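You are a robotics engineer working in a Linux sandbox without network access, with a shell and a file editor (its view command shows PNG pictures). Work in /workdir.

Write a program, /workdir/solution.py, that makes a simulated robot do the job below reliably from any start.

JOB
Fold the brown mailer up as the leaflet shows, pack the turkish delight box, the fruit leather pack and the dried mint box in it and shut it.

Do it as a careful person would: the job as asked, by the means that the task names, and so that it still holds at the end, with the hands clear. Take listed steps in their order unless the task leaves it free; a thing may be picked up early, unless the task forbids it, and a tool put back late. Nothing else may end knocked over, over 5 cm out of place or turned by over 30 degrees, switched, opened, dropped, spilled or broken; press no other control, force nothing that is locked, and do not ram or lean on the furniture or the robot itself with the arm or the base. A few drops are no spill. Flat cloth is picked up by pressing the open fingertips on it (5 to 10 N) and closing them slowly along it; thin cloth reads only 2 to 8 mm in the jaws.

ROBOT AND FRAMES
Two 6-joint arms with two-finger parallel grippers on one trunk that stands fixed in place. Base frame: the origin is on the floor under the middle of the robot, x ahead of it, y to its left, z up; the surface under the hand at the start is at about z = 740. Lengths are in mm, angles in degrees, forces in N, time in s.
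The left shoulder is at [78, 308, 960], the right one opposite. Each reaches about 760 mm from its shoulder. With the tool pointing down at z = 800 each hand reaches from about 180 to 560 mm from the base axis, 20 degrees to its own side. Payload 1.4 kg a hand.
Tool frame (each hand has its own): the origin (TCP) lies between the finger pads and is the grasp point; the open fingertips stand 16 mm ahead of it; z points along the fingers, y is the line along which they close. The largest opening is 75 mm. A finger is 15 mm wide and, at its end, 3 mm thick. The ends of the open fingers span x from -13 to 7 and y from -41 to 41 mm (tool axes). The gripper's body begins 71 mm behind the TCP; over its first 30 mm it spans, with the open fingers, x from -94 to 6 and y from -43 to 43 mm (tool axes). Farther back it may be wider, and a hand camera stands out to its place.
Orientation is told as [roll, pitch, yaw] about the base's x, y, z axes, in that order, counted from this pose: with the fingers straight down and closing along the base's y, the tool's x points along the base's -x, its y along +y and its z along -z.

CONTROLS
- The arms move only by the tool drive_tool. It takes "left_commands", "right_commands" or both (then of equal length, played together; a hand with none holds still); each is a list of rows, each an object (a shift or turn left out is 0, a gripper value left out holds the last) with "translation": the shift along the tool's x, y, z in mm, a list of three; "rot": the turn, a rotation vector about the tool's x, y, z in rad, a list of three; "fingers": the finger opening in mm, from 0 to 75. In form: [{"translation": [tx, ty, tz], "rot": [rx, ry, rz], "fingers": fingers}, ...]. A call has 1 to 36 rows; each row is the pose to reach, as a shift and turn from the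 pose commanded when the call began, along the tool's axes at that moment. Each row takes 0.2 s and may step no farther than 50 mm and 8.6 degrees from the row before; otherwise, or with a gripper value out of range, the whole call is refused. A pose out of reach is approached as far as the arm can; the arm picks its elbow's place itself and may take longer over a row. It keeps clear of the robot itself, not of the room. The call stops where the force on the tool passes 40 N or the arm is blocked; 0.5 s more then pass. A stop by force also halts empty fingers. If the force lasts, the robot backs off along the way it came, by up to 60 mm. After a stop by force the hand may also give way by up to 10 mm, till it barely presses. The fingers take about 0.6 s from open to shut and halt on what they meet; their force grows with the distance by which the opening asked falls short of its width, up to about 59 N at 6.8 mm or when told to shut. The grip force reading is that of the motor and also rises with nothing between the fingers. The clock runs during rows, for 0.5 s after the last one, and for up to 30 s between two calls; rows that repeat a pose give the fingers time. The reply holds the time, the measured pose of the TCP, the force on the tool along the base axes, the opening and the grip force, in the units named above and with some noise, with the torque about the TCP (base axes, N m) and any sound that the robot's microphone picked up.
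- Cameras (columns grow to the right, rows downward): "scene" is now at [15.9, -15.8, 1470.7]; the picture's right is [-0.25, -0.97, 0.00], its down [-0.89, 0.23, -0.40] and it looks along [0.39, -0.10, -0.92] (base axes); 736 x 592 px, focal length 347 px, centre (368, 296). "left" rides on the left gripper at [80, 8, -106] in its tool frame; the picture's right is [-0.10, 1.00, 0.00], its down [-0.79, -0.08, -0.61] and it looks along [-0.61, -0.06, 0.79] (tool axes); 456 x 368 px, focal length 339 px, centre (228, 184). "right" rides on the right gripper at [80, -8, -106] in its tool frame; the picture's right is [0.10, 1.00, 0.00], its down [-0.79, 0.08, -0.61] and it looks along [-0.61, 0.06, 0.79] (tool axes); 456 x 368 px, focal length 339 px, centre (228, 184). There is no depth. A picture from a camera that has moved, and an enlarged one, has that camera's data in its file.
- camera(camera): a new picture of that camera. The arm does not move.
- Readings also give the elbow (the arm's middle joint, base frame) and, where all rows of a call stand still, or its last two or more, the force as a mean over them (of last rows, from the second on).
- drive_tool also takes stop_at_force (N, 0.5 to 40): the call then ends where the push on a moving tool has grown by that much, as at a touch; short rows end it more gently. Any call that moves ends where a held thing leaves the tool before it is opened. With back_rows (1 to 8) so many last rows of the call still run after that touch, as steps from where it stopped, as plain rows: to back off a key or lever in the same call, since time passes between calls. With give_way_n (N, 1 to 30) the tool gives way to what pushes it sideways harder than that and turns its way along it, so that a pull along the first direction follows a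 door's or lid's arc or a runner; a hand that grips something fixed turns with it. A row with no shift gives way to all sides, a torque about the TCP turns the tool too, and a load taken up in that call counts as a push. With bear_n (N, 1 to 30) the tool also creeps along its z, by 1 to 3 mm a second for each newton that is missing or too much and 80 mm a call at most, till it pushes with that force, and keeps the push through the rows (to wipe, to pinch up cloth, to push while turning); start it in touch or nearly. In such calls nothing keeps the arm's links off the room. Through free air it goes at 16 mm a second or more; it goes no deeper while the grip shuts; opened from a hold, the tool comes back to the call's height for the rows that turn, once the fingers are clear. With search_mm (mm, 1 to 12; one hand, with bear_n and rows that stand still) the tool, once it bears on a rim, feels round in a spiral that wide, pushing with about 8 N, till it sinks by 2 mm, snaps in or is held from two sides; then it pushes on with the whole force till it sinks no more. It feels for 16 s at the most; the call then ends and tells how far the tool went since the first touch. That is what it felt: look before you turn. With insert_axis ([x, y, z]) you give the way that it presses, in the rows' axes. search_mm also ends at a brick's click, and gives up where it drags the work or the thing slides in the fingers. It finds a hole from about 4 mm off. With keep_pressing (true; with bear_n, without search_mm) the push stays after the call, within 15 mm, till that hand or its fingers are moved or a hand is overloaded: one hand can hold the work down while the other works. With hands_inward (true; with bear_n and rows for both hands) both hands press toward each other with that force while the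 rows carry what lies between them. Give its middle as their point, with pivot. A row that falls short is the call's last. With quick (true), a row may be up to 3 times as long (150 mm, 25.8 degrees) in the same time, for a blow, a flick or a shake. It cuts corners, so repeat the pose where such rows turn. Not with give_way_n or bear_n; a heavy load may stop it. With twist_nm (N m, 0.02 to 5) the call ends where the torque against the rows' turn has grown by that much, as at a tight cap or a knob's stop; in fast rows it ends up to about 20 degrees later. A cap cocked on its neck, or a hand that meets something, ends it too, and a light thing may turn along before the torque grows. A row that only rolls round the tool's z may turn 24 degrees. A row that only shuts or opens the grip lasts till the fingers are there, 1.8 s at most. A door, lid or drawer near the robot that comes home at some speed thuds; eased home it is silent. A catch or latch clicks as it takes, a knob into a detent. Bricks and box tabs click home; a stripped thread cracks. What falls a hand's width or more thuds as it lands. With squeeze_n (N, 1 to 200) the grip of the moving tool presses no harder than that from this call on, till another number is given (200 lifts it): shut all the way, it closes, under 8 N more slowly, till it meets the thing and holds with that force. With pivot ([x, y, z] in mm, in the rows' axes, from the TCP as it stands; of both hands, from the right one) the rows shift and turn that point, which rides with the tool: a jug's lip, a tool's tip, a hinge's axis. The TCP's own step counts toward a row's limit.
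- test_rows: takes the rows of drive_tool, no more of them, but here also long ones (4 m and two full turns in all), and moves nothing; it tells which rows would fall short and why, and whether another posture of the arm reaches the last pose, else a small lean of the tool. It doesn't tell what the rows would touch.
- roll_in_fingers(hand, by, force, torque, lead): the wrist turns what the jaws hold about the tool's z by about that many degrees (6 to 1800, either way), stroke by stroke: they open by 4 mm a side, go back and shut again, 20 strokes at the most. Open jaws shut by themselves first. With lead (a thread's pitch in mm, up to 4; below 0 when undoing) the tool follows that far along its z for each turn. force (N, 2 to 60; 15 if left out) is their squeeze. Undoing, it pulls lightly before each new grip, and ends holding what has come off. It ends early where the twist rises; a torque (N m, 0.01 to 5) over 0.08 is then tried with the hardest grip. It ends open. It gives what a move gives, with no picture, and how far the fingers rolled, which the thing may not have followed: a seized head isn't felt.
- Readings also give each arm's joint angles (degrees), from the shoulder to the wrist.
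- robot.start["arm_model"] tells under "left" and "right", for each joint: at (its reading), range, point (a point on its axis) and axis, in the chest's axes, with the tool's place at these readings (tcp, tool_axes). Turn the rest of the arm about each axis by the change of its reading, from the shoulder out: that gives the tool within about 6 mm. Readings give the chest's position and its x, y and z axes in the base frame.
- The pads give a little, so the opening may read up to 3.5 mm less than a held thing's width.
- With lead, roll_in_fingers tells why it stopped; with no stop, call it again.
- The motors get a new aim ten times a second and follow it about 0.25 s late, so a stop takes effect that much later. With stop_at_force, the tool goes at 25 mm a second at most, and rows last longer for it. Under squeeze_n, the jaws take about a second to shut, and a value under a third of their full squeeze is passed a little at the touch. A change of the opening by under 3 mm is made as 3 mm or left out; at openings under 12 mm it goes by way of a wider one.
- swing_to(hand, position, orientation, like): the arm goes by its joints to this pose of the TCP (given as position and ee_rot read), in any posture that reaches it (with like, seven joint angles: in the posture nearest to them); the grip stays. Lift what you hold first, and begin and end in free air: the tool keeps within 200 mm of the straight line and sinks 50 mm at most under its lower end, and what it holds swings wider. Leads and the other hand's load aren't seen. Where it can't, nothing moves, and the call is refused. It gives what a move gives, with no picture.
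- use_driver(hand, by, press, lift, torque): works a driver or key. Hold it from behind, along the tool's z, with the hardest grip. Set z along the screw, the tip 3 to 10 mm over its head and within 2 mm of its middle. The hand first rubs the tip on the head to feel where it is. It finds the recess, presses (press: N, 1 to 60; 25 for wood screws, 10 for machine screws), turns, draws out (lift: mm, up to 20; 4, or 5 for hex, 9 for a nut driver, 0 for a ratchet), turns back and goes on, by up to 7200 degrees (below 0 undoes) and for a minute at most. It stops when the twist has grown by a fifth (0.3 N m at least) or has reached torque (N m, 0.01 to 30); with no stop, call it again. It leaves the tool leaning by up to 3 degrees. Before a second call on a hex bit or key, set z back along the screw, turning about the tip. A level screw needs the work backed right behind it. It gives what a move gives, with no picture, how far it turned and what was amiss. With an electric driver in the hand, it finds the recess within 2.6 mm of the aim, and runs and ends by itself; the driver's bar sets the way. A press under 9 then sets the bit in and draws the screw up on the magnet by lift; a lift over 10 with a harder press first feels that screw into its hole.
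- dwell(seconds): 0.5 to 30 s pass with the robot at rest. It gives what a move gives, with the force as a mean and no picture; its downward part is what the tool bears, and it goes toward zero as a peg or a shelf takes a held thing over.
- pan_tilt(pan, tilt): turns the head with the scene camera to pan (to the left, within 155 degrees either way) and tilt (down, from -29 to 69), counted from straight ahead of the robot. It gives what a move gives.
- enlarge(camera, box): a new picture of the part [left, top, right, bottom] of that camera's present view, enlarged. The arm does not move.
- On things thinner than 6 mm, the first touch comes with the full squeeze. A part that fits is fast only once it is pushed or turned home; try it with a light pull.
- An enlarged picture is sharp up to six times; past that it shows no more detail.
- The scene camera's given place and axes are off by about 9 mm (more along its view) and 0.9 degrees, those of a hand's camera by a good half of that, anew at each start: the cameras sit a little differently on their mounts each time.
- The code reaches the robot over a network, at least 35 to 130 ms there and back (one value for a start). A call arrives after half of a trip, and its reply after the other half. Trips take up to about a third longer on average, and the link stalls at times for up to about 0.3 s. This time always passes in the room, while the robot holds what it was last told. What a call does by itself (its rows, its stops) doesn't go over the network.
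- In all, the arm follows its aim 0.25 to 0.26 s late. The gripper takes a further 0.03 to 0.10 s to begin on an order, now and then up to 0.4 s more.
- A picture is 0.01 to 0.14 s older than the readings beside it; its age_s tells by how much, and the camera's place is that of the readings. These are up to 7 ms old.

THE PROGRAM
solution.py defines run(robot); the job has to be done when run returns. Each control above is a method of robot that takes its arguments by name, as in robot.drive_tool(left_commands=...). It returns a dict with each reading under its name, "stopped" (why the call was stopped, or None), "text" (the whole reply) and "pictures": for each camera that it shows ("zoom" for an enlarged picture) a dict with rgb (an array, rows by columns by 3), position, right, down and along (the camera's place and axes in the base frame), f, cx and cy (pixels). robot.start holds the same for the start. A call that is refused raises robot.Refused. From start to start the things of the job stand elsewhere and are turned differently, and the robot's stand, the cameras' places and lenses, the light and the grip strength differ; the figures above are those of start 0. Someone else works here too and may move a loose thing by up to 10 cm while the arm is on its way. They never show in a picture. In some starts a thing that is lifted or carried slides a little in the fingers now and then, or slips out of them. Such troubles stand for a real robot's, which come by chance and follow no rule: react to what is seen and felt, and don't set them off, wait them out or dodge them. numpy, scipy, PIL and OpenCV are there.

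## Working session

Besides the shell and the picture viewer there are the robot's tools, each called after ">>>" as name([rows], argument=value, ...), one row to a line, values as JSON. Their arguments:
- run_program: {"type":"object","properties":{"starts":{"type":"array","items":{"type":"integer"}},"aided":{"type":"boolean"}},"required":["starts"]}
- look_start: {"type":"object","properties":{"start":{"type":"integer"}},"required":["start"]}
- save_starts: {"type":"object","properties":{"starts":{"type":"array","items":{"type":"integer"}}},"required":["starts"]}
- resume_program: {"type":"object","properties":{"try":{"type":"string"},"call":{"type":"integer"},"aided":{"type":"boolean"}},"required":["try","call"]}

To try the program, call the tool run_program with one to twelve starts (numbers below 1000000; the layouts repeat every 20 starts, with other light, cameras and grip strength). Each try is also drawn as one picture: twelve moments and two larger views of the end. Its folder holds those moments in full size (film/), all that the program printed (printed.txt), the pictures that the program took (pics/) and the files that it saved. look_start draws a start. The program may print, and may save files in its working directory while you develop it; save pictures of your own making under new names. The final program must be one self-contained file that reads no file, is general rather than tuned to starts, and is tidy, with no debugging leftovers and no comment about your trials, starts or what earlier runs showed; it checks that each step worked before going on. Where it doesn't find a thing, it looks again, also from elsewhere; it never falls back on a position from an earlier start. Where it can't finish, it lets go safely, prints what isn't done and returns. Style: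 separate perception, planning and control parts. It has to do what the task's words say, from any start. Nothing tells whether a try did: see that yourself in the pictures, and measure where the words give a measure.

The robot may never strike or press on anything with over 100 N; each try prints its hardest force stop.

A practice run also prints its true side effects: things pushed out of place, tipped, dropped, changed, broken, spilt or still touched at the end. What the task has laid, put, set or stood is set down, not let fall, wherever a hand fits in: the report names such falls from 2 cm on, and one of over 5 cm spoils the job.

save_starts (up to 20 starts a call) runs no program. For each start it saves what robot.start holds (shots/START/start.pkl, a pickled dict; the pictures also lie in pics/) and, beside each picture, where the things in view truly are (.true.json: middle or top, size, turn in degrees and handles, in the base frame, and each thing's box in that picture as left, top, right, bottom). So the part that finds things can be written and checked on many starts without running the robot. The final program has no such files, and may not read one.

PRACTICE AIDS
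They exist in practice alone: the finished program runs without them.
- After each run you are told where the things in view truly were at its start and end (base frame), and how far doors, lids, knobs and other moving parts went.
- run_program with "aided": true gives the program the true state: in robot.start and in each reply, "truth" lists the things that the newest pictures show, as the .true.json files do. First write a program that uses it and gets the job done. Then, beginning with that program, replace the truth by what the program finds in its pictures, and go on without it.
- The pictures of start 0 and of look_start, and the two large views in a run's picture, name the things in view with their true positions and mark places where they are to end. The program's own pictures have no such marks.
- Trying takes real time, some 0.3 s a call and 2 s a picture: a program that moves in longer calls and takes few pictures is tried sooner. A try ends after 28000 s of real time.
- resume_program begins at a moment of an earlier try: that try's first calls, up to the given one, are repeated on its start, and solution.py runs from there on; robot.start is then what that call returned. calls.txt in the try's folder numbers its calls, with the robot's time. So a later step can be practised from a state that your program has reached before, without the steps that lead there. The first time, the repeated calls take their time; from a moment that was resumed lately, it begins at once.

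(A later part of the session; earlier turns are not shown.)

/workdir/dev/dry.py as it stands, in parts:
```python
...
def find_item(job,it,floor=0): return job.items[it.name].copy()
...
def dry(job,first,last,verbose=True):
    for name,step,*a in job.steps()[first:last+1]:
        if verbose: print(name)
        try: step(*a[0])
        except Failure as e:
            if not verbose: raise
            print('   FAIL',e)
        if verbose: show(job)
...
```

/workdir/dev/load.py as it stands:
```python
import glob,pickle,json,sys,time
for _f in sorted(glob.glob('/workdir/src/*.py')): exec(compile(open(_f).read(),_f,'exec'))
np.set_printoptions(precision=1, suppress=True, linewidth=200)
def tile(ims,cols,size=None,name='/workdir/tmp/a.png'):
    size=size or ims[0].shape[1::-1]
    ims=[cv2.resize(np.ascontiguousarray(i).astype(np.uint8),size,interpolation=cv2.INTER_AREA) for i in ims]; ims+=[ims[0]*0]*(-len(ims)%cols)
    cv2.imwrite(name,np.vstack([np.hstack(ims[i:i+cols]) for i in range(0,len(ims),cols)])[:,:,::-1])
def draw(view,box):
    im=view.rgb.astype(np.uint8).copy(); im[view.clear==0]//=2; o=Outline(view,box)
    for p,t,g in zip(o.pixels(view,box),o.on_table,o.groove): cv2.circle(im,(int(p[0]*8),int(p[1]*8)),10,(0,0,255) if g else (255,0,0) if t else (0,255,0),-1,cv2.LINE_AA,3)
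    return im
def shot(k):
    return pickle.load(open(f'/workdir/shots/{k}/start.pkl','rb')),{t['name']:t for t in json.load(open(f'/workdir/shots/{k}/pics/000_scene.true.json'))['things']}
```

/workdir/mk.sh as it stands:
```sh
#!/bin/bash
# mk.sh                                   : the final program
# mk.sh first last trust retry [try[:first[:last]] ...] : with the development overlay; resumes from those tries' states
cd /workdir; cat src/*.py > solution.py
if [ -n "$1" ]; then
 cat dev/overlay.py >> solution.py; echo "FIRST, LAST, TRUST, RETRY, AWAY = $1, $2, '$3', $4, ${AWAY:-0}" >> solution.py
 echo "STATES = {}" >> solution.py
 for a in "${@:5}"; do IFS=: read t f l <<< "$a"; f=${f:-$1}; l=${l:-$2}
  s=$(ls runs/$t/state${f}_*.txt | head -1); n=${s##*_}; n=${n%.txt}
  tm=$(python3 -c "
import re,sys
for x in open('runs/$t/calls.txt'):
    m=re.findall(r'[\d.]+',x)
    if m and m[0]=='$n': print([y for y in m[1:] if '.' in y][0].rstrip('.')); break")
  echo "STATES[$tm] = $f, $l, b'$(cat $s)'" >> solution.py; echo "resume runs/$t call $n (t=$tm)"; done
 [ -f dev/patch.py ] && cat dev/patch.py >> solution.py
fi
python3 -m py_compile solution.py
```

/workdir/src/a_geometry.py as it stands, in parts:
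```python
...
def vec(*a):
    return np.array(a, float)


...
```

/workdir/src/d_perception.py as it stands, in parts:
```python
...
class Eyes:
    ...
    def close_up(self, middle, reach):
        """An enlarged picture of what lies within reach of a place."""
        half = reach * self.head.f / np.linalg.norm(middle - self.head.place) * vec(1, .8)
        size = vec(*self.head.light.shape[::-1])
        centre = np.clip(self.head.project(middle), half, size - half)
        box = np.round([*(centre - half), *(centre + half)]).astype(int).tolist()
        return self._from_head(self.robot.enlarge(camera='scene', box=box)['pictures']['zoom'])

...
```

```bash
cd /workdir; grep -n 'def mailer\|def close_up\|find_item\|class FakeEyes' dev/dry.py; sed -i 's/def mailer(\(s[a-z]*\), *box, *\([a-z]*\))/def mailer(\1, box, \2, *a, **k)/' dev/dry.py; python3 dev/dry.py "[(362,-80,-90),(350,0,-90),(385,0,-90)]" 4 12 2>&1 | tail -8 | cut -c1-200;  python3 dev/dry.py "[(362,-80,-90),(350,0,-90),(385,0,-90)]" 4 19 2>&1 | tail -4 | cut -c1-200
```

```text
51:class FakeEyes:
53:    def mailer(s,box,panels): return box
67:def find_item(job,it,floor=0): return job.items[it.name].copy()
    withdraw:80<unhold:169<raise_back_wall:512<lock_side:558 | PLATE 0 left fing 0/27 | LEAN -5 left 3/27
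crease the left side
    lead:495<crease_side:497 | ARMS 9 plate j5 11/12
    lead:495<crease_side:499 | ARMS -17 j5 j4 5/6
    lead:495<crease_side:501 | ARMS 4 j5 j5 0/6
lock the left side
    travel:58<approach:65<pinch:123<raise_back_wall:523<lock_side:558 | CARD 1 right fing right inner wall 0/9
    withdraw:80<lock_side:572 | PLATE 20 right cam 3/16
  File "/workdir/src/f_job.py", line 311, in is_inside
    pose = find_item(self.eyes.close_up(self.box.at(0, 10, 90), 250), item, TABLE + floor)
                     ^^^^^^^^^^^^^^^^^^
AttributeError: 'FakeEyes' object has no attribute 'close_up'
```

```bash
cd /workdir; python3 - <<'EOF'
s=open('dev/dry.py').read()
s=s.replace("class FakeEyes:\n","class FakeEyes:\n    def close_up(s,*a): return None\n")
s=s.replace("def find_item(job,it,floor=0): return job.items[it.name].copy()","_N=[0]\ndef find_item(job,it,floor=0):\n    if job is None:\n        _N[0]+=1; return None if _N[0]%2 else vec(385,0,0)\n    return job.items[it.name].copy()")
open('dev/dry.py','w').write(s)
EOF
python3 dev/dry.py "[(362,-80,-90),(350,0,-90),(385,0,-90)]" 4 19 2>&1 | tail -12 | cut -c1-200; AWAY=1 ./mk.sh 0 19 vision 1
```

```text
pack the fruit leather pack
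pack the dried mint box
   FAIL the dried mint box has slipped out of the fingers
fold the left wing
    travel:58<approach:65<pinch:123<hold:149<fold_wing:584 | CARD 3 right fing right inner wall 9/19
fold the right wing
    travel:58<fold_wing:597 | CARD 0 right fing right inner wall 25/26
fold the tuck flap
    carry:137<fold_flap:619 | LEAN -3 right 7/8
shut the lid
    travel:58<approach:65<tuck_flap:633<shut_lid:653 | LEAN -6 right 15/16
    tuck_flap:635<shut_lid:653 | LEAN -3 right 0/3
```

>>> run_program(starts=[100,101,102,103,104,105,106,107,108,109], aided=true)

```text
start 100: the program ran to its end; ended at 1301 s after 573 calls; force stops 0; side effects: none; picture: runs/105_start100/film.png
truly, at the start (base frame, mm): brown mailer middle [317.0, -238.0, 741.0], turned -83.0 degrees; turkish delight box middle [453.0, 137.0, 751.0], turned -158.0 degrees; brown mailer inside top [321.0, -238.0, 743.0], turned -83.0 degrees; fruit leather pack middle [398.0, -13.0, 749.0], turned 68.0 degrees; dried mint box middle [286.0, 123.0, 749.0], turned -118.0 degrees; brown mailer left inner wall middle [294.0, -42.0, 741.0], turned to 0.0 degrees (shut 90.0, open 0.0); brown mailer left wall top middle [298.0, -77.0, 741.0], turned to 0.0 degrees (shut 90.0, open 0.0); brown mailer back wall middle [406.0, -228.0, 741.0], turned to -0.0 degrees (shut 90.0, open 0.0); brown mailer front wall middle [229.0, -248.0, 741.0], turned to 0.0 degrees (shut 90.0, open 0.0); brown mailer left outer wall middle [302.0, -113.0, 741.0], turned to -0.0 degrees (shut 90.0, open 0.0); brown mailer left back ear middle [391.0, -114.0, 741.0], turned to 0.0 degrees (shut 90.0, open 0.0); brown mailer left front ear middle [217.0, -134.0, 741.0], turned to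 -0.0 degrees (shut 90.0, open 0.0); brown mailer right outer wall middle [332.0, -363.0, 741.0], turned to -0.0 degrees (shut 90.0, open 0.0); brown mailer right back ear middle [418.0, -342.0, 741.0], turned to 0.0 degrees (shut 90.0, open 0.0); brown mailer right front ear middle [244.0, -363.0, 741.0], turned to -0.0 degrees (shut 90.0, open 0.0); brown mailer lid middle [492.0, -218.0, 741.0], turned to -0.0 degrees (shut 90.0, open 0.0)
truly, at the end (base frame, mm): brown mailer middle [393.0, 2.0, 741.0], turned -93.0 degrees; dried mint box middle [401.0, 9.0, 792.0], turned 89.0 degrees; brown mailer right wall top middle [389.0, -88.0, 807.0], turned to 83.8 degrees (shut 90.0, open 0.0); brown mailer left wall top middle [397.0, 93.0, 807.0], turned to 84.4 degrees (shut 90.0, open 0.0); brown mailer right outer wall middle [389.0, -91.0, 774.0], turned to 89.6 degrees (shut 90.0, open 0.0); brown mailer left outer wall middle [397.0, 96.0, 774.0], turned to 89.6 degrees (shut 90.0, open 0.0); brown mailer right inner wall middle [389.0, -84.0, 775.0], turned to 95.6 degrees (shut 90.0, open 0.0); brown mailer right lid wing middle [391.0, -75.0, 781.0], turned to 99.9 degrees (shut 90.0, open 0.0); brown mailer left inner wall middle [397.0, 89.0, 775.0], turned to 94.9 degrees (shut 90.0, open 0.0); brown mailer left lid wing middle [398.0, 80.0, 781.0], turned to 99.5 degrees (shut 90.0, open 0.0); brown mailer lid middle [394.0, 2.0, 804.0], turned to 91.4 degrees (shut 90.0, open 0.0); brown mailer front wall middle [336.0, 5.0, 774.0], turned to 89.3 degrees (shut 90.0, open 0.0); brown mailer tuck flap middle [339.0, 5.0, 773.0], turned to 88.2 degrees (shut 90.0, open 0.0); brown mailer back wall middle [449.0, 0.0, 774.0], turned to 91.1 degrees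 (shut 90.0, open 0.0); mailer leaflet middle [738.0, -309.0, 873.0], turned -85.0 degrees
truly, parts that move: brown mailer left inner wall turns from 90 (shut) to 0 (open) degrees: 0 at the start, 0 to 124 on the way, 94.9 at the end; brown mailer left wall top turns from 90 (shut) to 0 (open) degrees: 0 at the start, -0.1 to 84.5 on the way, 84.4 at the end; brown mailer back wall turns from 90 (shut) to 0 (open) degrees: -0 at the start, -8.8 to 91.2 on the way, 91.1 at the end; brown mailer front wall turns from 90 (shut) to 0 (open) degrees: 0 at the start, 0 to 145.3 on the way, 89.3 at the end; brown mailer left outer wall turns from 90 (shut) to 0 (open) degrees: -0 at the start, -6.1 to 90.5 on the way, 89.6 at the end; brown mailer left back ear turns from 90 (shut) to 0 (open) degrees: 0 at the start, 0 to 123.9 on the way, 89.5 at the end; brown mailer left front ear turns from 90 (shut) to 0 (open) degrees: -0 at the start, -19.9 to 138.1 on the way, 89.5 at the end; brown mailer right outer wall turns from 90 (shut) to 0 (open) degrees: -0 at the start, -2.7 to 90.5 on the way, 89.6 at the end
Could not slide the blank within reach: right hand out of reach, approached as far as the arm can: row 2 (row 2: the arm would meet the other arm; short by 21.0 mm and 4.0 degrees).
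Could not fold the tuck flap: the right hand has missed the card.
REACHED 19 t=1300

start 101: the program ran to its end; ended at 1429 s after 626 calls; force stops 3, the hardest at 40 N; side effects: none; picture: runs/105_start101/film.png
truly, at the start (base frame, mm): brown mailer middle [326.0, -112.0, 741.0], turned -99.0 degrees; turkish delight box middle [628.0, -1.0, 751.0], turned 85.0 degrees; brown mailer inside top [330.0, -112.0, 743.0], turned -99.0 degrees; fruit leather pack middle [519.0, 47.0, 749.0], turned 124.0 degrees; dried mint box middle [420.0, 210.0, 749.0], turned 102.0 degrees; brown mailer right outer wall middle [306.0, -236.0, 741.0], turned to -0.0 degrees (shut 90.0, open 0.0); brown mailer right back ear middle [394.0, -239.0, 741.0], turned to 0.0 degrees (shut 90.0, open 0.0); brown mailer back wall middle [414.0, -125.0, 741.0], turned to -0.0 degrees (shut 90.0, open 0.0); brown mailer right wall top middle [301.0, -271.0, 741.0], turned to 0.0 degrees (shut 90.0, open 0.0); brown mailer left inner wall middle [357.0, 83.0, 741.0], turned to 0.0 degrees (shut 90.0, open 0.0); brown mailer left wall top middle [351.0, 48.0, 741.0], turned to 0.0 degrees (shut 90.0, open 0.0); brown mailer right front ear middle [221.0, -211.0, 741.0], turned to -0.0 degrees (shut 90.0, open 0.0); brown mailer right inner wall middle [295.0, -306.0, 741.0], turned to 0.0 degrees (shut 90.0, open 0.0); brown mailer front wall middle [238.0, -98.0, 741.0], turned to -0.0 degrees (shut 90.0, open 0.0); brown mailer left outer wall middle [345.0, 13.0, 741.0], turned to -0.0 degrees (shut 90.0, open 0.0); brown mailer right lid wing middle [484.0, -244.0, 741.0], turned to 0.0 degrees (shut 90.0, open 0.0)
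truly, at the end (base frame, mm): brown mailer middle [377.0, -10.0, 741.0], turned -92.0 degrees; dried mint box middle [385.0, -6.0, 792.0], turned -92.0 degrees; brown mailer right wall top middle [373.0, -100.0, 807.0], turned to 85.0 degrees (shut 90.0, open 0.0); brown mailer left wall top middle [380.0, 80.0, 807.0], turned to 80.8 degrees (shut 90.0, open 0.0); brown mailer right outer wall middle [373.0, -103.0, 774.0], turned to 89.6 degrees (shut 90.0, open 0.0); brown mailer left outer wall middle [380.0, 83.0, 774.0], turned to 89.6 degrees (shut 90.0, open 0.0); brown mailer left inner wall middle [380.0, 76.0, 776.0], turned to 98.5 degrees (shut 90.0, open 0.0); brown mailer right inner wall middle [373.0, -96.0, 775.0], turned to 94.4 degrees (shut 90.0, open 0.0); brown mailer right lid wing middle [375.0, -88.0, 780.0], turned to 99.2 degrees (shut 90.0, open 0.0); brown mailer left lid wing middle [381.0, 68.0, 780.0], turned to 99.3 degrees (shut 90.0, open 0.0); brown mailer lid middle [377.0, -10.0, 804.0], turned to 91.5 degrees (shut 90.0, open 0.0); brown mailer front wall middle [320.0, -8.0, 774.0], turned to 89.3 degrees (shut 90.0, open 0.0); brown mailer tuck flap middle [323.0, -8.0, 773.0], turned to 88.1 degrees (shut 90.0, open 0.0); brown mailer back wall middle [432.0, -12.0, 774.0], turned to 90.9 degrees (shut 90.0, open 0.0)
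truly, parts that move: brown mailer right outer wall turns from 90 (shut) to 0 (open) degrees: -0 at the start, -5 to 90.5 on the way, 89.6 at the end; brown mailer right back ear turns from 90 (shut) to 0 (open) degrees: 0 at the start, 0 to 121.9 on the way, 89.5 at the end; brown mailer back wall turns from 90 (shut) to 0 (open) degrees: -0 at the start, -9.3 to 91.2 on the way, 90.9 at the end; brown mailer right wall top turns from 90 (shut) to 0 (open) degrees: 0 at the start, -5.5 to 86.3 on the way, 85 at the end; brown mailer left inner wall turns from 90 (shut) to 0 (open) degrees: 0 at the start, -0.1 to 122.3 on the way, 98.5 at the end; brown mailer left wall top turns from 90 (shut) to 0 (open) degrees: 0 at the start, -0.2 to 81.1 on the way, 80.8 at the end; brown mailer right front ear turns from 90 (shut) to 0 (open) degrees: -0 at the start, -29.4 to 137.7 on the way, 89.5 at the end; brown mailer right inner wall turns from 90 (shut) to 0 (open) degrees: 0 at the start, 0 to 131.2 on the way, 94.4 at the end
Could not fold the front wall: stopped in row 8 (right hand): the force on the tool passed its limit at 40 N (the readings are from after the stop); the commanded pose is now the measured one.
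Could not crease the left side: stopped in row 3 (right hand): the force on the tool passed its limit at 40 N (the readings are from after the stop); the commanded pose is now the measured one.
Could not lock the left side: stopped in row 2 (left hand): the force on the tool passed its limit at 40 N (the readings are from after the stop); the commanded pose is now the measured one.
REACHED 19 t=1429

start 102: the program ran to its end; ended at 1236 s after 542 calls; force stops 0; side effects: none; picture: runs/105_start102/film.png
truly, at the start (base frame, mm): brown mailer middle [331.0, -126.0, 741.0], turned -108.0 degrees; turkish delight box middle [601.0, 68.0, 751.0], turned -82.0 degrees; brown mailer inside top [335.0, -127.0, 743.0], turned -108.0 degrees; fruit leather pack middle [485.0, 133.0, 749.0], turned -136.0 degrees; dried mint box middle [359.0, 171.0, 749.0], turned -12.0 degrees; brown mailer front wall middle [247.0, -98.0, 741.0], turned to 0.0 degrees (shut 90.0, open 0.0); brown mailer back wall middle [416.0, -153.0, 741.0], turned to -0.0 degrees (shut 90.0, open 0.0); brown mailer right outer wall middle [293.0, -246.0, 741.0], turned to -0.0 degrees (shut 90.0, open 0.0); brown mailer right front ear middle [213.0, -208.0, 741.0], turned to -0.0 degrees (shut 90.0, open 0.0); brown mailer left outer wall middle [370.0, -6.0, 741.0], turned to -0.0 degrees (shut 90.0, open 0.0); brown mailer left front ear middle [283.0, 11.0, 741.0], turned to -0.0 degrees (shut 90.0, open 0.0); brown mailer right back ear middle [380.0, -262.0, 741.0], turned to 0.0 degrees (shut 90.0, open 0.0); brown mailer right wall top middle [282.0, -280.0, 741.0], turned to 0.0 degrees (shut 90.0, open 0.0); brown mailer left back ear middle [450.0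, -43.0, 741.0], turned to 0.0 degrees (shut 90.0, open 0.0); brown mailer left wall top middle [381.0, 28.0, 741.0], turned to 0.0 degrees (shut 90.0, open 0.0); brown mailer right inner wall middle [271.0, -313.0, 741.0], turned to 0.0 degrees (shut 90.0, open 0.0)
truly, at the end (base frame, mm): brown mailer middle [383.0, -11.0, 741.0], turned -90.0 degrees; dried mint box middle [395.0, -7.0, 792.0], turned 91.0 degrees; brown mailer right wall top middle [383.0, -102.0, 807.0], turned to 82.9 degrees (shut 90.0, open 0.0); brown mailer left wall top middle [384.0, 79.0, 807.0], turned to 82.0 degrees (shut 90.0, open 0.0); brown mailer right outer wall middle [383.0, -105.0, 774.0], turned to 89.6 degrees (shut 90.0, open 0.0); brown mailer right inner wall middle [383.0, -98.0, 775.0], turned to 96.4 degrees (shut 90.0, open 0.0); brown mailer left outer wall middle [384.0, 82.0, 774.0], turned to 89.6 degrees (shut 90.0, open 0.0); brown mailer right lid wing middle [384.0, -89.0, 780.0], turned to 99.5 degrees (shut 90.0, open 0.0); brown mailer left inner wall middle [384.0, 75.0, 775.0], turned to 97.3 degrees (shut 90.0, open 0.0); brown mailer left lid wing middle [385.0, 67.0, 780.0], turned to 99.3 degrees (shut 90.0, open 0.0); brown mailer lid middle [384.0, -11.0, 804.0], turned to 91.5 degrees (shut 90.0, open 0.0); brown mailer front wall middle [326.0, -11.0, 774.0], turned to 89.3 degrees (shut 90.0, open 0.0); brown mailer tuck flap middle [329.0, -11.0, 773.0], turned to 88.1 degrees (shut 90.0, open 0.0); brown mailer back wall middle [439.0, -12.0, 774.0], turned to 90.9 degrees (shut 90.0, open 0.0)
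truly, parts that move: brown mailer front wall turns from 90 (shut) to 0 (open) degrees: 0 at the start, 0 to 145.7 on the way, 89.3 at the end; brown mailer back wall turns from 90 (shut) to 0 (open) degrees: -0 at the start, -6.6 to 91.2 on the way, 90.9 at the end; brown mailer right outer wall turns from 90 (shut) to 0 (open) degrees: -0 at the start, -3.5 to 90.5 on the way, 89.6 at the end; brown mailer right front ear turns from 90 (shut) to 0 (open) degrees: -0 at the start, -21 to 138.8 on the way, 89.5 at the end; brown mailer left outer wall turns from 90 (shut) to 0 (open) degrees: -0 at the start, -4.8 to 90.5 on the way, 89.6 at the end; brown mailer left front ear turns from 90 (shut) to 0 (open) degrees: -0 at the start, -21 to 138.1 on the way, 89.5 at the end; brown mailer right back ear turns from 90 (shut) to 0 (open) degrees: 0 at the start, 0 to 124 on the way, 89.5 at the end; brown mailer right wall top turns from 90 (shut) to 0 (open) degrees: 0 at the start, 0 to 84 on the way, 82.9 at the end
Could not pack the fruit leather pack: the fruit leather pack has slipped out of the fingers.
REACHED 19 t=1236

start 103: the program ran to its end; ended at 927 s after 517 calls; force stops 0; side effects: none; picture: runs/105_start103/film.png
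truly, at the start (base frame, mm): brown mailer middle [266.0, -143.0, 741.0], turned -72.0 degrees; turkish delight box middle [329.0, 318.0, 751.0], turned -157.0 degrees; brown mailer inside top [270.0, -142.0, 743.0], turned -72.0 degrees; fruit leather pack middle [278.0, 197.0, 749.0], turned 72.0 degrees; dried mint box middle [401.0, 159.0, 749.0], turned 147.0 degrees; brown mailer back wall middle [351.0, -116.0, 741.0], turned to -0.0 degrees (shut 90.0, open 0.0); brown mailer left back ear middle [314.0, -7.0, 741.0], turned to 0.0 degrees (shut 90.0, open 0.0); brown mailer lid middle [434.0, -89.0, 741.0], turned to -0.0 degrees (shut 90.0, open 0.0); brown mailer left outer wall middle [228.0, -23.0, 741.0], turned to -0.0 degrees (shut 90.0, open 0.0); brown mailer left lid wing middle [402.0, 12.0, 741.0], turned to 0.0 degrees (shut 90.0, open 0.0); brown mailer right back ear middle [385.0, -226.0, 741.0], turned to 0.0 degrees (shut 90.0, open 0.0); brown mailer left wall top middle [217.0, 11.0, 741.0], turned to 0.0 degrees (shut 90.0, open 0.0); brown mailer front wall middle [182.0, -170.0, 741.0], turned to 0.0 degrees (shut 90.0, open 0.0); brown mailer right outer wall middle [305.0, -263.0, 741.0], turned to -0.0 degrees (shut 90.0, open 0.0); brown mailer right lid wing middle [467.0, -190.0, 741.0], turned to 0.0 degrees (shut 90.0, open 0.0); brown mailer left inner wall middle [206.0, 44.0, 741.0], turned to 0.0 degrees (shut 90.0, open 0.0)
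truly, at the end (base frame, mm): brown mailer middle [312.0, -50.0, 765.0], turned -93.0 degrees; brown mailer inside top [317.0, -51.0, 765.0], turned -93.0 degrees; dried mint box middle [498.0, 380.0, 749.0], turned 88.0 degrees; brown mailer left outer wall middle [319.0, 75.0, 766.0], turned to 0.5 degrees (shut 90.0, open 0.0); brown mailer front wall middle [271.0, -48.0, 819.0], turned to 84.0 degrees (shut 90.0, open 0.0); brown mailer left back ear middle [399.0, 43.0, 766.0], turned to 71.1 degrees (shut 90.0, open 0.0); brown mailer left wall top middle [321.0, 111.0, 766.0], turned to 0.3 degrees (shut 90.0, open 0.0); brown mailer left inner wall middle [323.0, 146.0, 767.0], turned to 0.1 degrees (shut 90.0, open 0.0); brown mailer back wall middle [396.0, -55.0, 742.0], turned to 25.2 degrees (shut 90.0, open 0.0); brown mailer right front ear middle [290.0, -143.0, 810.0], turned to 81.5 degrees (shut 90.0, open 0.0); brown mailer left lid wing middle [489.0, 47.0, 743.0], turned to 1.0 degrees (shut 90.0, open 0.0); brown mailer right outer wall middle [316.0, -167.0, 786.0], turned to 46.3 degrees (shut 90.0, open 0.0); brown mailer lid middle [484.0, -59.0, 742.0], turned to -1.1 degrees (shut 90.0, open 0.0); brown mailer right back ear middle [390.0, -152.0, 766.0], turned to 71.6 degrees (shut 90.0, open 0.0); brown mailer right wall top middle [326.0, -192.0, 810.0], turned to 2.6 degrees (shut 90.0, open 0.0); brown mailer right inner wall middle [339.0, -201.0, 841.0], turned to 29.9 degrees (shut 90.0, open 0.0)
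truly, parts that move: brown mailer back wall turns from 90 (shut) to 0 (open) degrees: -0 at the start, -5.7 to 66.5 on the way, 25.2 at the end; brown mailer left back ear turns from 90 (shut) to 0 (open) degrees: 0 at the start, 0 to 122.7 on the way, 71.1 at the end; brown mailer lid turns from 90 (shut) to 0 (open) degrees: -0 at the start, -1.1 to 0.8 on the way, -1.1 at the end; brown mailer left outer wall turns from 90 (shut) to 0 (open) degrees: -0 at the start, -0 to 1.4 on the way, 0.5 at the end; brown mailer left lid wing turns from 90 (shut) to 0 (open) degrees: 0 at the start, 0 to 1.1 on the way, 1 at the end; brown mailer right back ear turns from 90 (shut) to 0 (open) degrees: 0 at the start, 0 to 123.7 on the way, 71.6 at the end; brown mailer left wall top turns from 90 (shut) to 0 (open) degrees: 0 at the start, 0 to 0.3 on the way, 0.3 at the end; brown mailer front wall turns from 90 (shut) to 0 (open) degrees: 0 at the start, 0 to 149.2 on the way, 84 at the end
Could not lock the right side: left hand out of reach, approached as far as the arm can: row 1 (row 1: the arm would meet the robot's body; short by 19.0 mm and 2.0 degrees).
The left hand is held up: left hand out of reach, approached as far as the arm can: row 1 (row 1: the arm would meet the robot's body; short by 32.0 mm and 1.0 degrees).
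The left hand is held up: left hand out of reach, approached as far as the arm can: row 1 (row 1: the arm would meet the robot's body; short by 25.0 mm and 0.0 degrees).
The left hand is held up: left hand out of reach, approached as far as the arm can: row 1 (row 1: the arm would meet the robot's body; short by 27.0 mm and 0.0 degrees).
Could not lock the right side: the mailer is not seen clearly.
The left hand is held up: left hand out of reach, approached as far as the arm can: row 1 (row 1: the arm would meet the robot's body; short by 27.0 mm and 0.0 degrees).
The left hand is held up: left hand out of reach, approached as far as the arm can: row 1 (row 1: the arm would meet the robot's body; short by 28.0 mm and 0.0 degrees).
The left hand is held up: left hand out of reach, approached as far as the arm can: row 1 (row 1: the arm would meet the robot's body; short by 27.0 mm and 0.0 degrees).
Could not lock the right side: the mailer is not seen clearly.
The left hand is held up: left hand out of reach, approached as far as the arm can: row 1 (row 1: the arm would meet the robot's body; short by 28.0 mm and 0.0 degrees).
The left hand is held up: left hand out of reach, approached as far as the arm can: row 1 (row 1: the arm would meet the robot's body; short by 27.0 mm and 0.0 degrees).
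The left hand is held up: left hand out of reach, approached as far as the arm can: row 1 (row 1: the arm would meet the robot's body; short by 27.0 mm and 0.0 degrees).
Could not lock the right side: the mailer is not seen clearly.
The left hand is held up: left hand out of reach, approached as far as the arm can: row 1 (row 1: the arm would meet the robot's body; short by 26.0 mm and 0.0 degrees).
The left hand is held up: left hand out of reach, approached as far as the arm can: row 1 (row 1: the arm would meet the robot's body; short by 26.0 mm and 0.0 degrees).
The left hand is held up: left hand out of reach, approached as far as the arm can: row 1 (row 1: the arm would meet the robot's body; short by 26.0 mm and 0.0 degrees).

start 104: the program ran to its end; ended at 1006 s after 370 calls; force stops 0; side effects: none; picture: runs/105_start104/film.png
truly, at the start (base frame, mm): brown mailer middle [312.0, -175.0, 741.0], turned -127.0 degrees; turkish delight box middle [341.0, 176.0, 751.0], turned -136.0 degrees; brown mailer inside top [315.0, -178.0, 743.0], turned -127.0 degrees; fruit leather pack middle [511.0, 46.0, 749.0], turned -30.0 degrees; dried mint box middle [500.0, 186.0, 749.0], turned -21.0 degrees; brown mailer front wall middle [241.0, -122.0, 741.0], turned to 0.0 degrees (shut 90.0, open 0.0); brown mailer back wall middle [383.0, -230.0, 741.0], turned to -0.0 degrees (shut 90.0, open 0.0); brown mailer right outer wall middle [235.0, -276.0, 741.0], turned to -0.0 degrees (shut 90.0, open 0.0); brown mailer right front ear middle [172.0, -214.0, 741.0], turned to -0.0 degrees (shut 90.0, open 0.0); brown mailer left outer wall middle [388.0, -75.0, 741.0], turned to -0.0 degrees (shut 90.0, open 0.0); brown mailer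 left front ear middle [312.0, -31.0, 741.0], turned to -0.0 degrees (shut 90.0, open 0.0); brown mailer right back ear middle [312.0, -320.0, 741.0], turned to 0.0 degrees (shut 90.0, open 0.0); brown mailer right wall top middle [214.0, -304.0, 741.0], turned to 0.0 degrees (shut 90.0, open 0.0); brown mailer left back ear middle [451.0, -137.0, 741.0], turned to 0.0 degrees (shut 90.0, open 0.0); brown mailer left wall top middle [410.0, -47.0, 741.0], turned to 0.0 degrees (shut 90.0, open 0.0); brown mailer right inner wall middle [192.0, -332.0, 741.0], turned to 0.0 degrees (shut 90.0, open 0.0)
truly, at the end (base frame, mm): brown mailer middle [316.0, -42.0, 776.0], turned -89.0 degrees; turkish delight box middle [499.0, 419.0, 751.0], turned 90.0 degrees; fruit leather pack middle [271.0, 475.0, 749.0], turned -30.0 degrees; dried mint box middle [392.0, 456.0, 749.0], turned 0.0 degrees; brown mailer right inner wall middle [366.0, -195.0, 839.0], turned to 28.8 degrees (shut 90.0, open 0.0); brown mailer right wall top middle [346.0, -185.0, 813.0], turned to 4.2 degrees (shut 90.0, open 0.0); brown mailer right front ear middle [309.0, -136.0, 825.0], turned to 80.7 degrees (shut 90.0, open 0.0); brown mailer right outer wall middle [331.0, -159.0, 793.0], turned to 42.8 degrees (shut 90.0, open 0.0); brown mailer left inner wall middle [314.0, 155.0, 777.0], turned to 0.1 degrees (shut 90.0, open 0.0); brown mailer left wall top middle [315.0, 120.0, 777.0], turned to -0.0 degrees (shut 90.0, open 0.0); brown mailer front wall middle [287.0, -42.0, 838.0], turned to 82.4 degrees (shut 90.0, open 0.0); brown mailer right back ear middle [393.0, -139.0, 765.0], turned to 71.9 degrees (shut 90.0, open 0.0); brown mailer left front ear middle [307.0, 52.0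, 825.0], turned to 80.5 degrees (shut 90.0, open 0.0); brown mailer left outer wall middle [315.0, 84.0, 776.0], turned to 0.3 degrees (shut 90.0, open 0.0)
truly, parts that move: brown mailer front wall turns from 90 (shut) to 0 (open) degrees: 0 at the start, 0 to 146.8 on the way, 82.4 at the end; brown mailer back wall turns from 90 (shut) to 0 (open) degrees: -0 at the start, -7.9 to 83.2 on the way, 37.5 at the end; brown mailer right outer wall turns from 90 (shut) to 0 (open) degrees: -0 at the start, -2.4 to 90.4 on the way, 42.8 at the end; brown mailer right front ear turns from 90 (shut) to 0 (open) degrees: -0 at the start, -23.8 to 137.8 on the way, 80.7 at the end; brown mailer left outer wall turns from 90 (shut) to 0 (open) degrees: -0 at the start, -0 to 0.8 on the way, 0.3 at the end; brown mailer left front ear turns from 90 (shut) to 0 (open) degrees: -0 at the start, -23.8 to 137.9 on the way, 80.5 at the end; brown mailer right back ear turns from 90 (shut) to 0 (open) degrees: 0 at the start, 0 to 123.8 on the way, 71.9 at the end; brown mailer right wall top turns from 90 (shut) to 0 (open) degrees: 0 at the start, -0.1 to 15.1 on the way, 4.2 at the end
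Could not lock the right side: left hand out of reach, approached as far as the arm can: row 1 (row 1: the arm would meet the robot's body; short by 18.0 mm and 3.0 degrees).
Could not lock the right side: the mailer is not seen clearly.
Could not lock the right side: the mailer is not seen clearly.
Could not lock the right side: the mailer is not seen clearly.

start 105: the program ran to its end; ended at 1466 s after 622 calls; force stops 0; side effects: none; picture: runs/105_start105/film.png
truly, at the start (base frame, mm): brown mailer middle [407.0, -175.0, 741.0], turned -71.0 degrees; turkish delight box middle [411.0, 254.0, 751.0], turned -12.0 degrees; brown mailer inside top [411.0, -174.0, 743.0], turned -71.0 degrees; fruit leather pack middle [535.0, 106.0, 749.0], turned 77.0 degrees; dried mint box middle [524.0, 259.0, 749.0], turned 64.0 degrees; brown mailer left front ear middle [287.0, -95.0, 741.0], turned to -0.0 degrees (shut 90.0, open 0.0); brown mailer left outer wall middle [366.0, -56.0, 741.0], turned to -0.0 degrees (shut 90.0, open 0.0); brown mailer left wall top middle [355.0, -22.0, 741.0], turned to 0.0 degrees (shut 90.0, open 0.0); brown mailer left inner wall middle [343.0, 11.0, 741.0], turned to 0.0 degrees (shut 90.0, open 0.0); brown mailer front wall middle [323.0, -204.0, 741.0], turned to 0.0 degrees (shut 90.0, open 0.0); brown mailer left back ear middle [453.0, -38.0, 741.0], turned to 0.0 degrees (shut 90.0, open 0.0); brown mailer back wall middle [491.0, -147.0, 741.0], turned to -0.0 degrees (shut 90.0, open 0.0); brown mailer right front ear middle [361.0, -312.0, 741.0], turned to -0.0 degrees (shut 90.0, open 0.0); brown mailer left lid wing middle [540.0, -18.0, 741.0], turned to 0.0 degrees (shut 90.0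, open 0.0); brown mailer right outer wall middle [447.0, -295.0, 741.0], turned to -0.0 degrees (shut 90.0, open 0.0); brown mailer lid middle [574.0, -118.0, 741.0], turned to -0.0 degrees (shut 90.0, open 0.0)
truly, at the end (base frame, mm): brown mailer middle [376.0, -13.0, 741.0], turned -93.0 degrees; dried mint box middle [384.0, -10.0, 792.0], turned 86.0 degrees; brown mailer right wall top middle [371.0, -103.0, 807.0], turned to 88.8 degrees (shut 90.0, open 0.0); brown mailer left wall top middle [380.0, 77.0, 807.0], turned to 79.8 degrees (shut 90.0, open 0.0); brown mailer right outer wall middle [371.0, -107.0, 774.0], turned to 89.6 degrees (shut 90.0, open 0.0); brown mailer left outer wall middle [380.0, 80.0, 774.0], turned to 89.7 degrees (shut 90.0, open 0.0); brown mailer right inner wall middle [371.0, -100.0, 775.0], turned to 90.5 degrees (shut 90.0, open 0.0); brown mailer left inner wall middle [380.0, 73.0, 776.0], turned to 99.5 degrees (shut 90.0, open 0.0); brown mailer right lid wing middle [373.0, -91.0, 780.0], turned to 99.6 degrees (shut 90.0, open 0.0); brown mailer left lid wing middle [381.0, 64.0, 781.0], turned to 99.6 degrees (shut 90.0, open 0.0); brown mailer lid middle [376.0, -13.0, 804.0], turned to 91.5 degrees (shut 90.0, open 0.0); brown mailer front wall middle [319.0, -11.0, 774.0], turned to 89.3 degrees (shut 90.0, open 0.0); brown mailer tuck flap middle [322.0, -11.0, 773.0], turned to 88.1 degrees (shut 90.0, open 0.0); brown mailer back wall middle [431.0, -16.0, 774.0], turned to 90.9 degrees (shut 90.0, open 0.0)
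truly, parts that move: brown mailer left front ear turns from 90 (shut) to 0 (open) degrees: -0 at the start, -28 to 137.4 on the way, 89.5 at the end; brown mailer left outer wall turns from 90 (shut) to 0 (open) degrees: -0 at the start, -0.6 to 90.5 on the way, 89.7 at the end; brown mailer left wall top turns from 90 (shut) to 0 (open) degrees: 0 at the start, -7.9 to 81.2 on the way, 79.8 at the end; brown mailer left inner wall turns from 90 (shut) to 0 (open) degrees: 0 at the start, -0.9 to 135.3 on the way, 99.5 at the end; brown mailer front wall turns from 90 (shut) to 0 (open) degrees: 0 at the start, 0 to 148.6 on the way, 89.3 at the end; brown mailer left back ear turns from 90 (shut) to 0 (open) degrees: 0 at the start, 0 to 123.5 on the way, 89.5 at the end; brown mailer back wall turns from 90 (shut) to 0 (open) degrees: -0 at the start, -10.4 to 91.2 on the way, 90.9 at the end; brown mailer right front ear turns from 90 (shut) to 0 (open) degrees: -0 at the start, -28 to 137.7 on the way, 89.5 at the end
Could not crease the left side: the left hand has missed the card.
Could not pack the fruit leather pack: the fruit leather pack has slipped out of the fingers.
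Could not pack the fruit leather pack: the fruit leather pack has slipped out of the fingers.
REACHED 19 t=1465

start 106: the program ran to its end; ended at 1398 s after 610 calls; force stops 1, the hardest at 40 N; side effects: none; picture: runs/105_start106/film.png
truly, at the start (base frame, mm): brown mailer middle [412.0, -325.0, 741.0], turned -126.0 degrees; turkish delight box middle [534.0, 83.0, 751.0], turned -53.0 degrees; brown mailer inside top [415.0, -327.0, 743.0], turned -126.0 degrees; fruit leather pack middle [531.0, -17.0, 749.0], turned 177.0 degrees; dried mint box middle [319.0, 1.0, 749.0], turned -28.0 degrees; brown mailer front wall middle [340.0, -273.0, 741.0], turned to 0.0 degrees (shut 90.0, open 0.0); brown mailer right front ear middle [273.0, -366.0, 741.0], turned to -0.0 degrees (shut 90.0, open 0.0); brown mailer left front ear middle [409.0, -180.0, 741.0], turned to -0.0 degrees (shut 90.0, open 0.0); brown mailer right outer wall middle [337.0, -427.0, 741.0], turned to -0.0 degrees (shut 90.0, open 0.0); brown mailer left outer wall middle [486.0, -223.0, 741.0], turned to -0.0 degrees (shut 90.0, open 0.0); brown mailer right wall top middle [316.0, -456.0, 741.0], turned to 0.0 degrees (shut 90.0, open 0.0); brown mailer back wall middle [484.0, -377.0, 741.0], turned to -0.0 degrees (shut 90.0, open 0.0); brown mailer left wall top middle [507.0, -194.0, 741.0], turned to 0.0 degrees (shut 90.0, open 0.0); brown mailer right back ear middle [415.0, -470.0, 741.0], turned to 0.0 degrees (shut 90.0, open 0.0); brown mailer right inner wall middle [296.0, -484.0, 741.0], turned to 0.0 degrees (shut 90.0, open 0.0); brown mailer left back ear middle [550.0, -284.0, 741.0], turned to 0.0 degrees (shut 90.0, open 0.0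)
truly, at the end (base frame, mm): brown mailer middle [381.0, -1.0, 741.0], turned -92.0 degrees; dried mint box middle [390.0, 5.0, 792.0], turned 90.0 degrees; brown mailer right wall top middle [378.0, -91.0, 807.0], turned to 84.9 degrees (shut 90.0, open 0.0); brown mailer left wall top middle [384.0, 89.0, 807.0], turned to 81.3 degrees (shut 90.0, open 0.0); brown mailer right outer wall middle [378.0, -94.0, 774.0], turned to 89.6 degrees (shut 90.0, open 0.0); brown mailer right inner wall middle [378.0, -87.0, 775.0], turned to 94.4 degrees (shut 90.0, open 0.0); brown mailer left outer wall middle [384.0, 92.0, 774.0], turned to 89.6 degrees (shut 90.0, open 0.0); brown mailer right lid wing middle [380.0, -79.0, 780.0], turned to 99.4 degrees (shut 90.0, open 0.0); brown mailer left inner wall middle [384.0, 85.0, 776.0], turned to 97.9 degrees (shut 90.0, open 0.0); brown mailer left lid wing middle [385.0, 77.0, 780.0], turned to 99.3 degrees (shut 90.0, open 0.0); brown mailer lid middle [382.0, -1.0, 804.0], turned to 91.5 degrees (shut 90.0, open 0.0); brown mailer back wall middle [437.0, -3.0, 774.0], turned to 90.9 degrees (shut 90.0, open 0.0); brown mailer front wall middle [324.0, 1.0, 774.0], turned to 89.3 degrees (shut 90.0, open 0.0); brown mailer tuck flap middle [327.0, 1.0, 773.0], turned to 88.1 degrees (shut 90.0, open 0.0); mailer leaflet middle [824.0, -241.0, 873.0], turned -103.0 degrees
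truly, parts that move: brown mailer front wall turns from 90 (shut) to 0 (open) degrees: 0 at the start, 0 to 149 on the way, 89.3 at the end; brown mailer right front ear turns from 90 (shut) to 0 (open) degrees: -0 at the start, -29.4 to 137.9 on the way, 89.5 at the end; brown mailer left front ear turns from 90 (shut) to 0 (open) degrees: -0 at the start, -29.4 to 137.4 on the way, 89.5 at the end; brown mailer right outer wall turns from 90 (shut) to 0 (open) degrees: -0 at the start, -3.7 to 90.5 on the way, 89.6 at the end; brown mailer left outer wall turns from 90 (shut) to 0 (open) degrees: -0 at the start, -5.6 to 90.5 on the way, 89.6 at the end; brown mailer right wall top turns from 90 (shut) to 0 (open) degrees: 0 at the start, -0.1 to 86.5 on the way, 84.9 at the end; brown mailer back wall turns from 90 (shut) to 0 (open) degrees: -0 at the start, -10.3 to 91.2 on the way, 90.9 at the end; brown mailer left wall top turns from 90 (shut) to 0 (open) degrees: 0 at the start, -0.3 to 82.5 on the way, 81.3 at the end
Could not fold the front wall: stopped in row 8 (right hand): the force on the tool passed its limit at 40 N (the readings are from after the stop); the commanded pose is now the measured one.
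REACHED 19 t=1398

start 107: the program ran to its end; ended at 1212 s after 538 calls; force stops 0; side effects: none; picture: runs/105_start107/film.png
truly, at the start (base frame, mm): brown mailer middle [322.0, -32.0, 741.0], turned -76.0 degrees; turkish delight box middle [512.0, 265.0, 751.0], turned 23.0 degrees; brown mailer inside top [326.0, -31.0, 743.0], turned -76.0 degrees; fruit leather pack middle [563.0, 176.0, 749.0], turned 8.0 degrees; dried mint box middle [366.0, 329.0, 749.0], turned 113.0 degrees; brown mailer front wall middle [236.0, -53.0, 741.0], turned to 0.0 degrees (shut 90.0, open 0.0); brown mailer left front ear middle [210.0, 59.0, 741.0], turned to -0.0 degrees (shut 90.0, open 0.0); brown mailer left outer wall middle [293.0, 90.0, 741.0], turned to -0.0 degrees (shut 90.0, open 0.0); brown mailer right front ear middle [265.0, -165.0, 741.0], turned to -0.0 degrees (shut 90.0, open 0.0); brown mailer back wall middle [409.0, -11.0, 741.0], turned to -0.0 degrees (shut 90.0, open 0.0); brown mailer right outer wall middle [352.0, -155.0, 741.0], turned to -0.0 degrees (shut 90.0, open 0.0); brown mailer left wall top middle [284.0, 125.0, 741.0], turned to 0.0 degrees (shut 90.0, open 0.0); brown mailer left back ear middle [380.0, 100.0, 741.0], turned to 0.0 degrees (shut 90.0, open 0.0); brown mailer right wall top middle [361.0, -189.0, 741.0], turned to 0.0 degrees (shut 90.0, open 0.0); brown mailer left inner wall middle [276.0, 159.0, 741.0], turned to 0.0 degrees (shut 90.0, open 0.0); brown mailer right back ear middle [435.0, -123.0, 741.0], turned to 0.0 degrees (shut 90.0, open 0.0)
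truly, at the end (base frame, mm): brown mailer middle [386.0, -10.0, 741.0], turned -93.0 degrees; dried mint box middle [395.0, -5.0, 792.0], turned -92.0 degrees; brown mailer right wall top middle [381.0, -100.0, 807.0], turned to 87.2 degrees (shut 90.0, open 0.0); brown mailer left wall top middle [390.0, 80.0, 807.0], turned to 80.2 degrees (shut 90.0, open 0.0); brown mailer right outer wall middle [381.0, -103.0, 774.0], turned to 89.6 degrees (shut 90.0, open 0.0); brown mailer left outer wall middle [390.0, 84.0, 774.0], turned to 89.7 degrees (shut 90.0, open 0.0); brown mailer right inner wall middle [382.0, -96.0, 775.0], turned to 92.2 degrees (shut 90.0, open 0.0); brown mailer right lid wing middle [383.0, -88.0, 780.0], turned to 99.5 degrees (shut 90.0, open 0.0); brown mailer left inner wall middle [390.0, 76.0, 776.0], turned to 99.1 degrees (shut 90.0, open 0.0); brown mailer left lid wing middle [391.0, 68.0, 780.0], turned to 99.2 degrees (shut 90.0, open 0.0); brown mailer lid middle [386.0, -10.0, 804.0], turned to 91.4 degrees (shut 90.0, open 0.0); brown mailer front wall middle [329.0, -7.0, 774.0], turned to 89.3 degrees (shut 90.0, open 0.0); brown mailer tuck flap middle [332.0, -7.0, 773.0], turned to 88.1 degrees (shut 90.0, open 0.0); brown mailer back wall middle [441.0, -12.0, 774.0], turned to 91.0 degrees (shut 90.0, open 0.0)
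truly, parts that move: brown mailer front wall turns from 90 (shut) to 0 (open) degrees: 0 at the start, 0 to 145.5 on the way, 89.3 at the end; brown mailer left front ear turns from 90 (shut) to 0 (open) degrees: -0 at the start, -20.4 to 138.8 on the way, 89.5 at the end; brown mailer left outer wall turns from 90 (shut) to 0 (open) degrees: -0 at the start, -6.7 to 90.5 on the way, 89.7 at the end; brown mailer right front ear turns from 90 (shut) to 0 (open) degrees: -0 at the start, -20.4 to 138.3 on the way, 89.5 at the end; brown mailer back wall turns from 90 (shut) to 0 (open) degrees: -0 at the start, -11.6 to 91.2 on the way, 91 at the end; brown mailer right outer wall turns from 90 (shut) to 0 (open) degrees: -0 at the start, -3.5 to 90.5 on the way, 89.6 at the end; brown mailer left wall top turns from 90 (shut) to 0 (open) degrees: 0 at the start, 0 to 80.6 on the way, 80.2 at the end; brown mailer left back ear turns from 90 (shut) to 0 (open) degrees: 0 at the start, 0 to 124.7 on the way, 89.5 at the end
REACHED 19 t=1212

start 108: the program ran to its end; ended at 991 s after 369 calls; force stops 1, the hardest at 40 N; side effects: none; picture: runs/105_start108/film.png
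truly, at the start (base frame, mm): brown mailer middle [380.0, -184.0, 741.0], turned -114.0 degrees; turkish delight box middle [562.0, 139.0, 751.0], turned 39.0 degrees; brown mailer inside top [384.0, -185.0, 743.0], turned -114.0 degrees; fruit leather pack middle [535.0, -18.0, 749.0], turned -111.0 degrees; dried mint box middle [447.0, 153.0, 749.0], turned 124.0 degrees; brown mailer right outer wall middle [330.0, -299.0, 741.0], turned to -0.0 degrees (shut 90.0, open 0.0); brown mailer right back ear middle [414.0, -324.0, 741.0], turned to 0.0 degrees (shut 90.0, open 0.0); brown mailer back wall middle [462.0, -219.0, 741.0], turned to 0.0 degrees (shut 90.0, open 0.0); brown mailer right wall top middle [315.0, -332.0, 741.0], turned to 0.0 degrees (shut 90.0, open 0.0); brown mailer right front ear middle [254.0, -254.0, 741.0], turned to -0.0 degrees (shut 90.0, open 0.0); brown mailer front wall middle [299.0, -148.0, 741.0], turned to -0.0 degrees (shut 90.0, open 0.0); brown mailer right inner wall middle [301.0, -364.0, 741.0], turned to 0.0 degrees (shut 90.0, open 0.0); brown mailer right lid wing middle [499.0, -352.0, 741.0], turned to 0.0 degrees (shut 90.0, open 0.0); brown mailer lid middle [542.0, -255.0, 741.0], turned to -0.0 degrees (shut 90.0, open 0.0); brown mailer left outer wall middle [431.0, -68.0, 741.0], turned to -0.0 degrees (shut 90.0, open 0.0); brown mailer left back ear middle [507.0, -114.0, 741.0], turned to 0.0 degrees (shut 90.0, open 0.0)
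truly, at the end (base frame, mm): brown mailer middle [295.0, -119.0, 777.0], turned -80.0 degrees; turkish delight box middle [496.0, 375.0, 751.0], turned -89.0 degrees; fruit leather pack middle [315.0, 379.0, 749.0], turned -88.0 degrees; dried mint box middle [397.0, 382.0, 749.0], turned 91.0 degrees; brown mailer right inner wall middle [357.0, -226.0, 831.0], turned to 65.4 degrees (shut 90.0, open 0.0); brown mailer right wall top middle [348.0, -254.0, 813.0], turned to 36.4 degrees (shut 90.0, open 0.0); brown mailer right front ear middle [304.0, -212.0, 824.0], turned to 81.3 degrees (shut 90.0, open 0.0); brown mailer right outer wall middle [328.0, -232.0, 794.0], turned to 42.5 degrees (shut 90.0, open 0.0); brown mailer front wall middle [268.0, -123.0, 839.0], turned to 84.6 degrees (shut 90.0, open 0.0); brown mailer right back ear middle [386.0, -202.0, 766.0], turned to 71.8 degrees (shut 90.0, open 0.0); brown mailer right lid wing middle [475.0, -195.0, 742.0], turned to 0.7 degrees (shut 90.0, open 0.0); brown mailer left front ear middle [272.0, -27.0, 825.0], turned to 80.1 degrees (shut 90.0, open 0.0)
truly, parts that move: brown mailer right outer wall turns from 90 (shut) to 0 (open) degrees: -0 at the start, -3.5 to 90.5 on the way, 42.5 at the end; brown mailer right back ear turns from 90 (shut) to 0 (open) degrees: 0 at the start, 0 to 123.7 on the way, 71.8 at the end; brown mailer back wall turns from 90 (shut) to 0 (open) degrees: 0 at the start, -3.4 to 84.5 on the way, 38.4 at the end; brown mailer right wall top turns from 90 (shut) to 0 (open) degrees: 0 at the start, 0 to 68.9 on the way, 36.4 at the end; brown mailer right front ear turns from 90 (shut) to 0 (open) degrees: -0 at the start, -21.6 to 138.8 on the way, 81.3 at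 the end; brown mailer front wall turns from 90 (shut) to 0 (open) degrees: -0 at the start, -0 to 146 on the way, 84.6 at the end; brown mailer right inner wall turns from 90 (shut) to 0 (open) degrees: 0 at the start, -0.1 to 123.3 on the way, 65.4 at the end; brown mailer right lid wing turns from 90 (shut) to 0 (open) degrees: 0 at the start, 0 to 1 on the way, 0.7 at the end
Could not lock the right side: stopped in row 2 (right hand): the force on the tool passed its limit at 40 N (the readings are from after the stop); the commanded pose is now the measured one.
Could not lock the right side: the mailer is not seen clearly.
Could not lock the right side: the mailer is not seen clearly.
Could not lock the right side: the mailer is not seen clearly.

start 109: the program ran to its end; ended at 994 s after 384 calls; force stops 0; side effects: none; picture: runs/105_start109/film.png
truly, at the start (base frame, mm): brown mailer middle [244.0, -161.0, 741.0], turned -67.0 degrees; turkish delight box middle [410.0, 101.0, 751.0], turned -89.0 degrees; brown mailer inside top [248.0, -160.0, 743.0], turned -67.0 degrees; fruit leather pack middle [296.0, 176.0, 749.0], turned 8.0 degrees; dried mint box middle [499.0, 130.0, 749.0], turned 105.0 degrees; brown mailer left lid wing middle [367.0, 5.0, 741.0], turned to 0.0 degrees (shut 90.0, open 0.0); brown mailer left back ear middle [281.0, -21.0, 741.0], turned to 0.0 degrees (shut 90.0, open 0.0); brown mailer back wall middle [327.0, -127.0, 741.0], turned to -0.0 degrees (shut 90.0, open 0.0); brown mailer left inner wall middle [168.0, 21.0, 741.0], turned to 0.0 degrees (shut 90.0, open 0.0); brown mailer lid middle [407.0, -93.0, 741.0], turned to -0.0 degrees (shut 90.0, open 0.0); brown mailer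 left wall top middle [182.0, -12.0, 741.0], turned to 0.0 degrees (shut 90.0, open 0.0); brown mailer right back ear middle [369.0, -234.0, 741.0], turned to 0.0 degrees (shut 90.0, open 0.0); brown mailer left outer wall middle [196.0, -45.0, 741.0], turned to -0.0 degrees (shut 90.0, open 0.0); brown mailer right outer wall middle [293.0, -277.0, 741.0], turned to -0.0 degrees (shut 90.0, open 0.0); brown mailer right lid wing middle [448.0, -191.0, 741.0], turned to 0.0 degrees (shut 90.0, open 0.0); brown mailer front wall middle [162.0, -195.0, 741.0], turned to 0.0 degrees (shut 90.0, open 0.0)
truly, at the end (base frame, mm): brown mailer middle [317.0, -48.0, 776.0], turned -91.0 degrees; turkish delight box middle [396.0, 480.0, 751.0], turned -2.0 degrees; fruit leather pack middle [502.0, 401.0, 749.0], turned -92.0 degrees; dried mint box middle [254.0, 442.0, 749.0], turned 149.0 degrees; brown mailer right inner wall middle [363.0, -205.0, 839.0], turned to 26.2 degrees (shut 90.0, open 0.0); brown mailer right wall top middle [343.0, -192.0, 813.0], turned to 4.0 degrees (shut 90.0, open 0.0); brown mailer right front ear middle [307.0, -142.0, 826.0], turned to 80.3 degrees (shut 90.0, open 0.0); brown mailer right outer wall middle [328.0, -166.0, 794.0], turned to 42.8 degrees (shut 90.0, open 0.0); brown mailer left inner wall middle [322.0, 149.0, 777.0], turned to -0.0 degrees (shut 90.0, open 0.0); brown mailer right back ear middle [391.0, -148.0, 765.0], turned to 71.9 degrees (shut 90.0, open 0.0); brown mailer front wall middle [288.0, -48.0, 839.0], turned to 81.4 degrees (shut 90.0, open 0.0); brown mailer left wall top middle [321.0, 113.0, 777.0], turned to 0.0 degrees (shut 90.0, open 0.0); brown mailer left front ear middle [311.0, 45.0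, 826.0], turned to 80.9 degrees (shut 90.0, open 0.0); brown mailer left outer wall middle [320.0, 78.0, 777.0], turned to 0.3 degrees (shut 90.0, open 0.0)
truly, parts that move: brown mailer left lid wing turns from 90 (shut) to 0 (open) degrees: 0 at the start, 0 to 1.4 on the way, 1.3 at the end; brown mailer left back ear turns from 90 (shut) to 0 (open) degrees: 0 at the start, 0 to 121.3 on the way, 70.3 at the end; brown mailer back wall turns from 90 (shut) to 0 (open) degrees: -0 at the start, -6.5 to 83.8 on the way, 37.9 at the end; brown mailer left inner wall turns from 90 (shut) to 0 (open) degrees: 0 at the start, 0 to 0 on the way, -0 at the end; brown mailer lid turns from 90 (shut) to 0 (open) degrees: -0 at the start, -0.4 to 1.7 on the way, -0.4 at the end; brown mailer left wall top turns from 90 (shut) to 0 (open) degrees: 0 at the start, -0.1 to 0 on the way, 0 at the end; brown mailer right back ear turns from 90 (shut) to 0 (open) degrees: 0 at the start, 0 to 123.7 on the way, 71.9 at the end; brown mailer left outer wall turns from 90 (shut) to 0 (open) degrees: -0 at the start, -1.4 to 2.1 on the way, 0.3 at the end
Could not put the things aside: the turkish delight box has slipped out of the fingers.
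Could not lock the right side: left hand out of reach, approached as far as the arm can: row 1 (row 1: the arm would meet the robot's body; short by 12.0 mm and 2.0 degrees).
Could not lock the right side: the mailer is not seen clearly.
Could not lock the right side: the mailer is not seen clearly.
Could not lock the right side: the mailer is not seen clearly.
```

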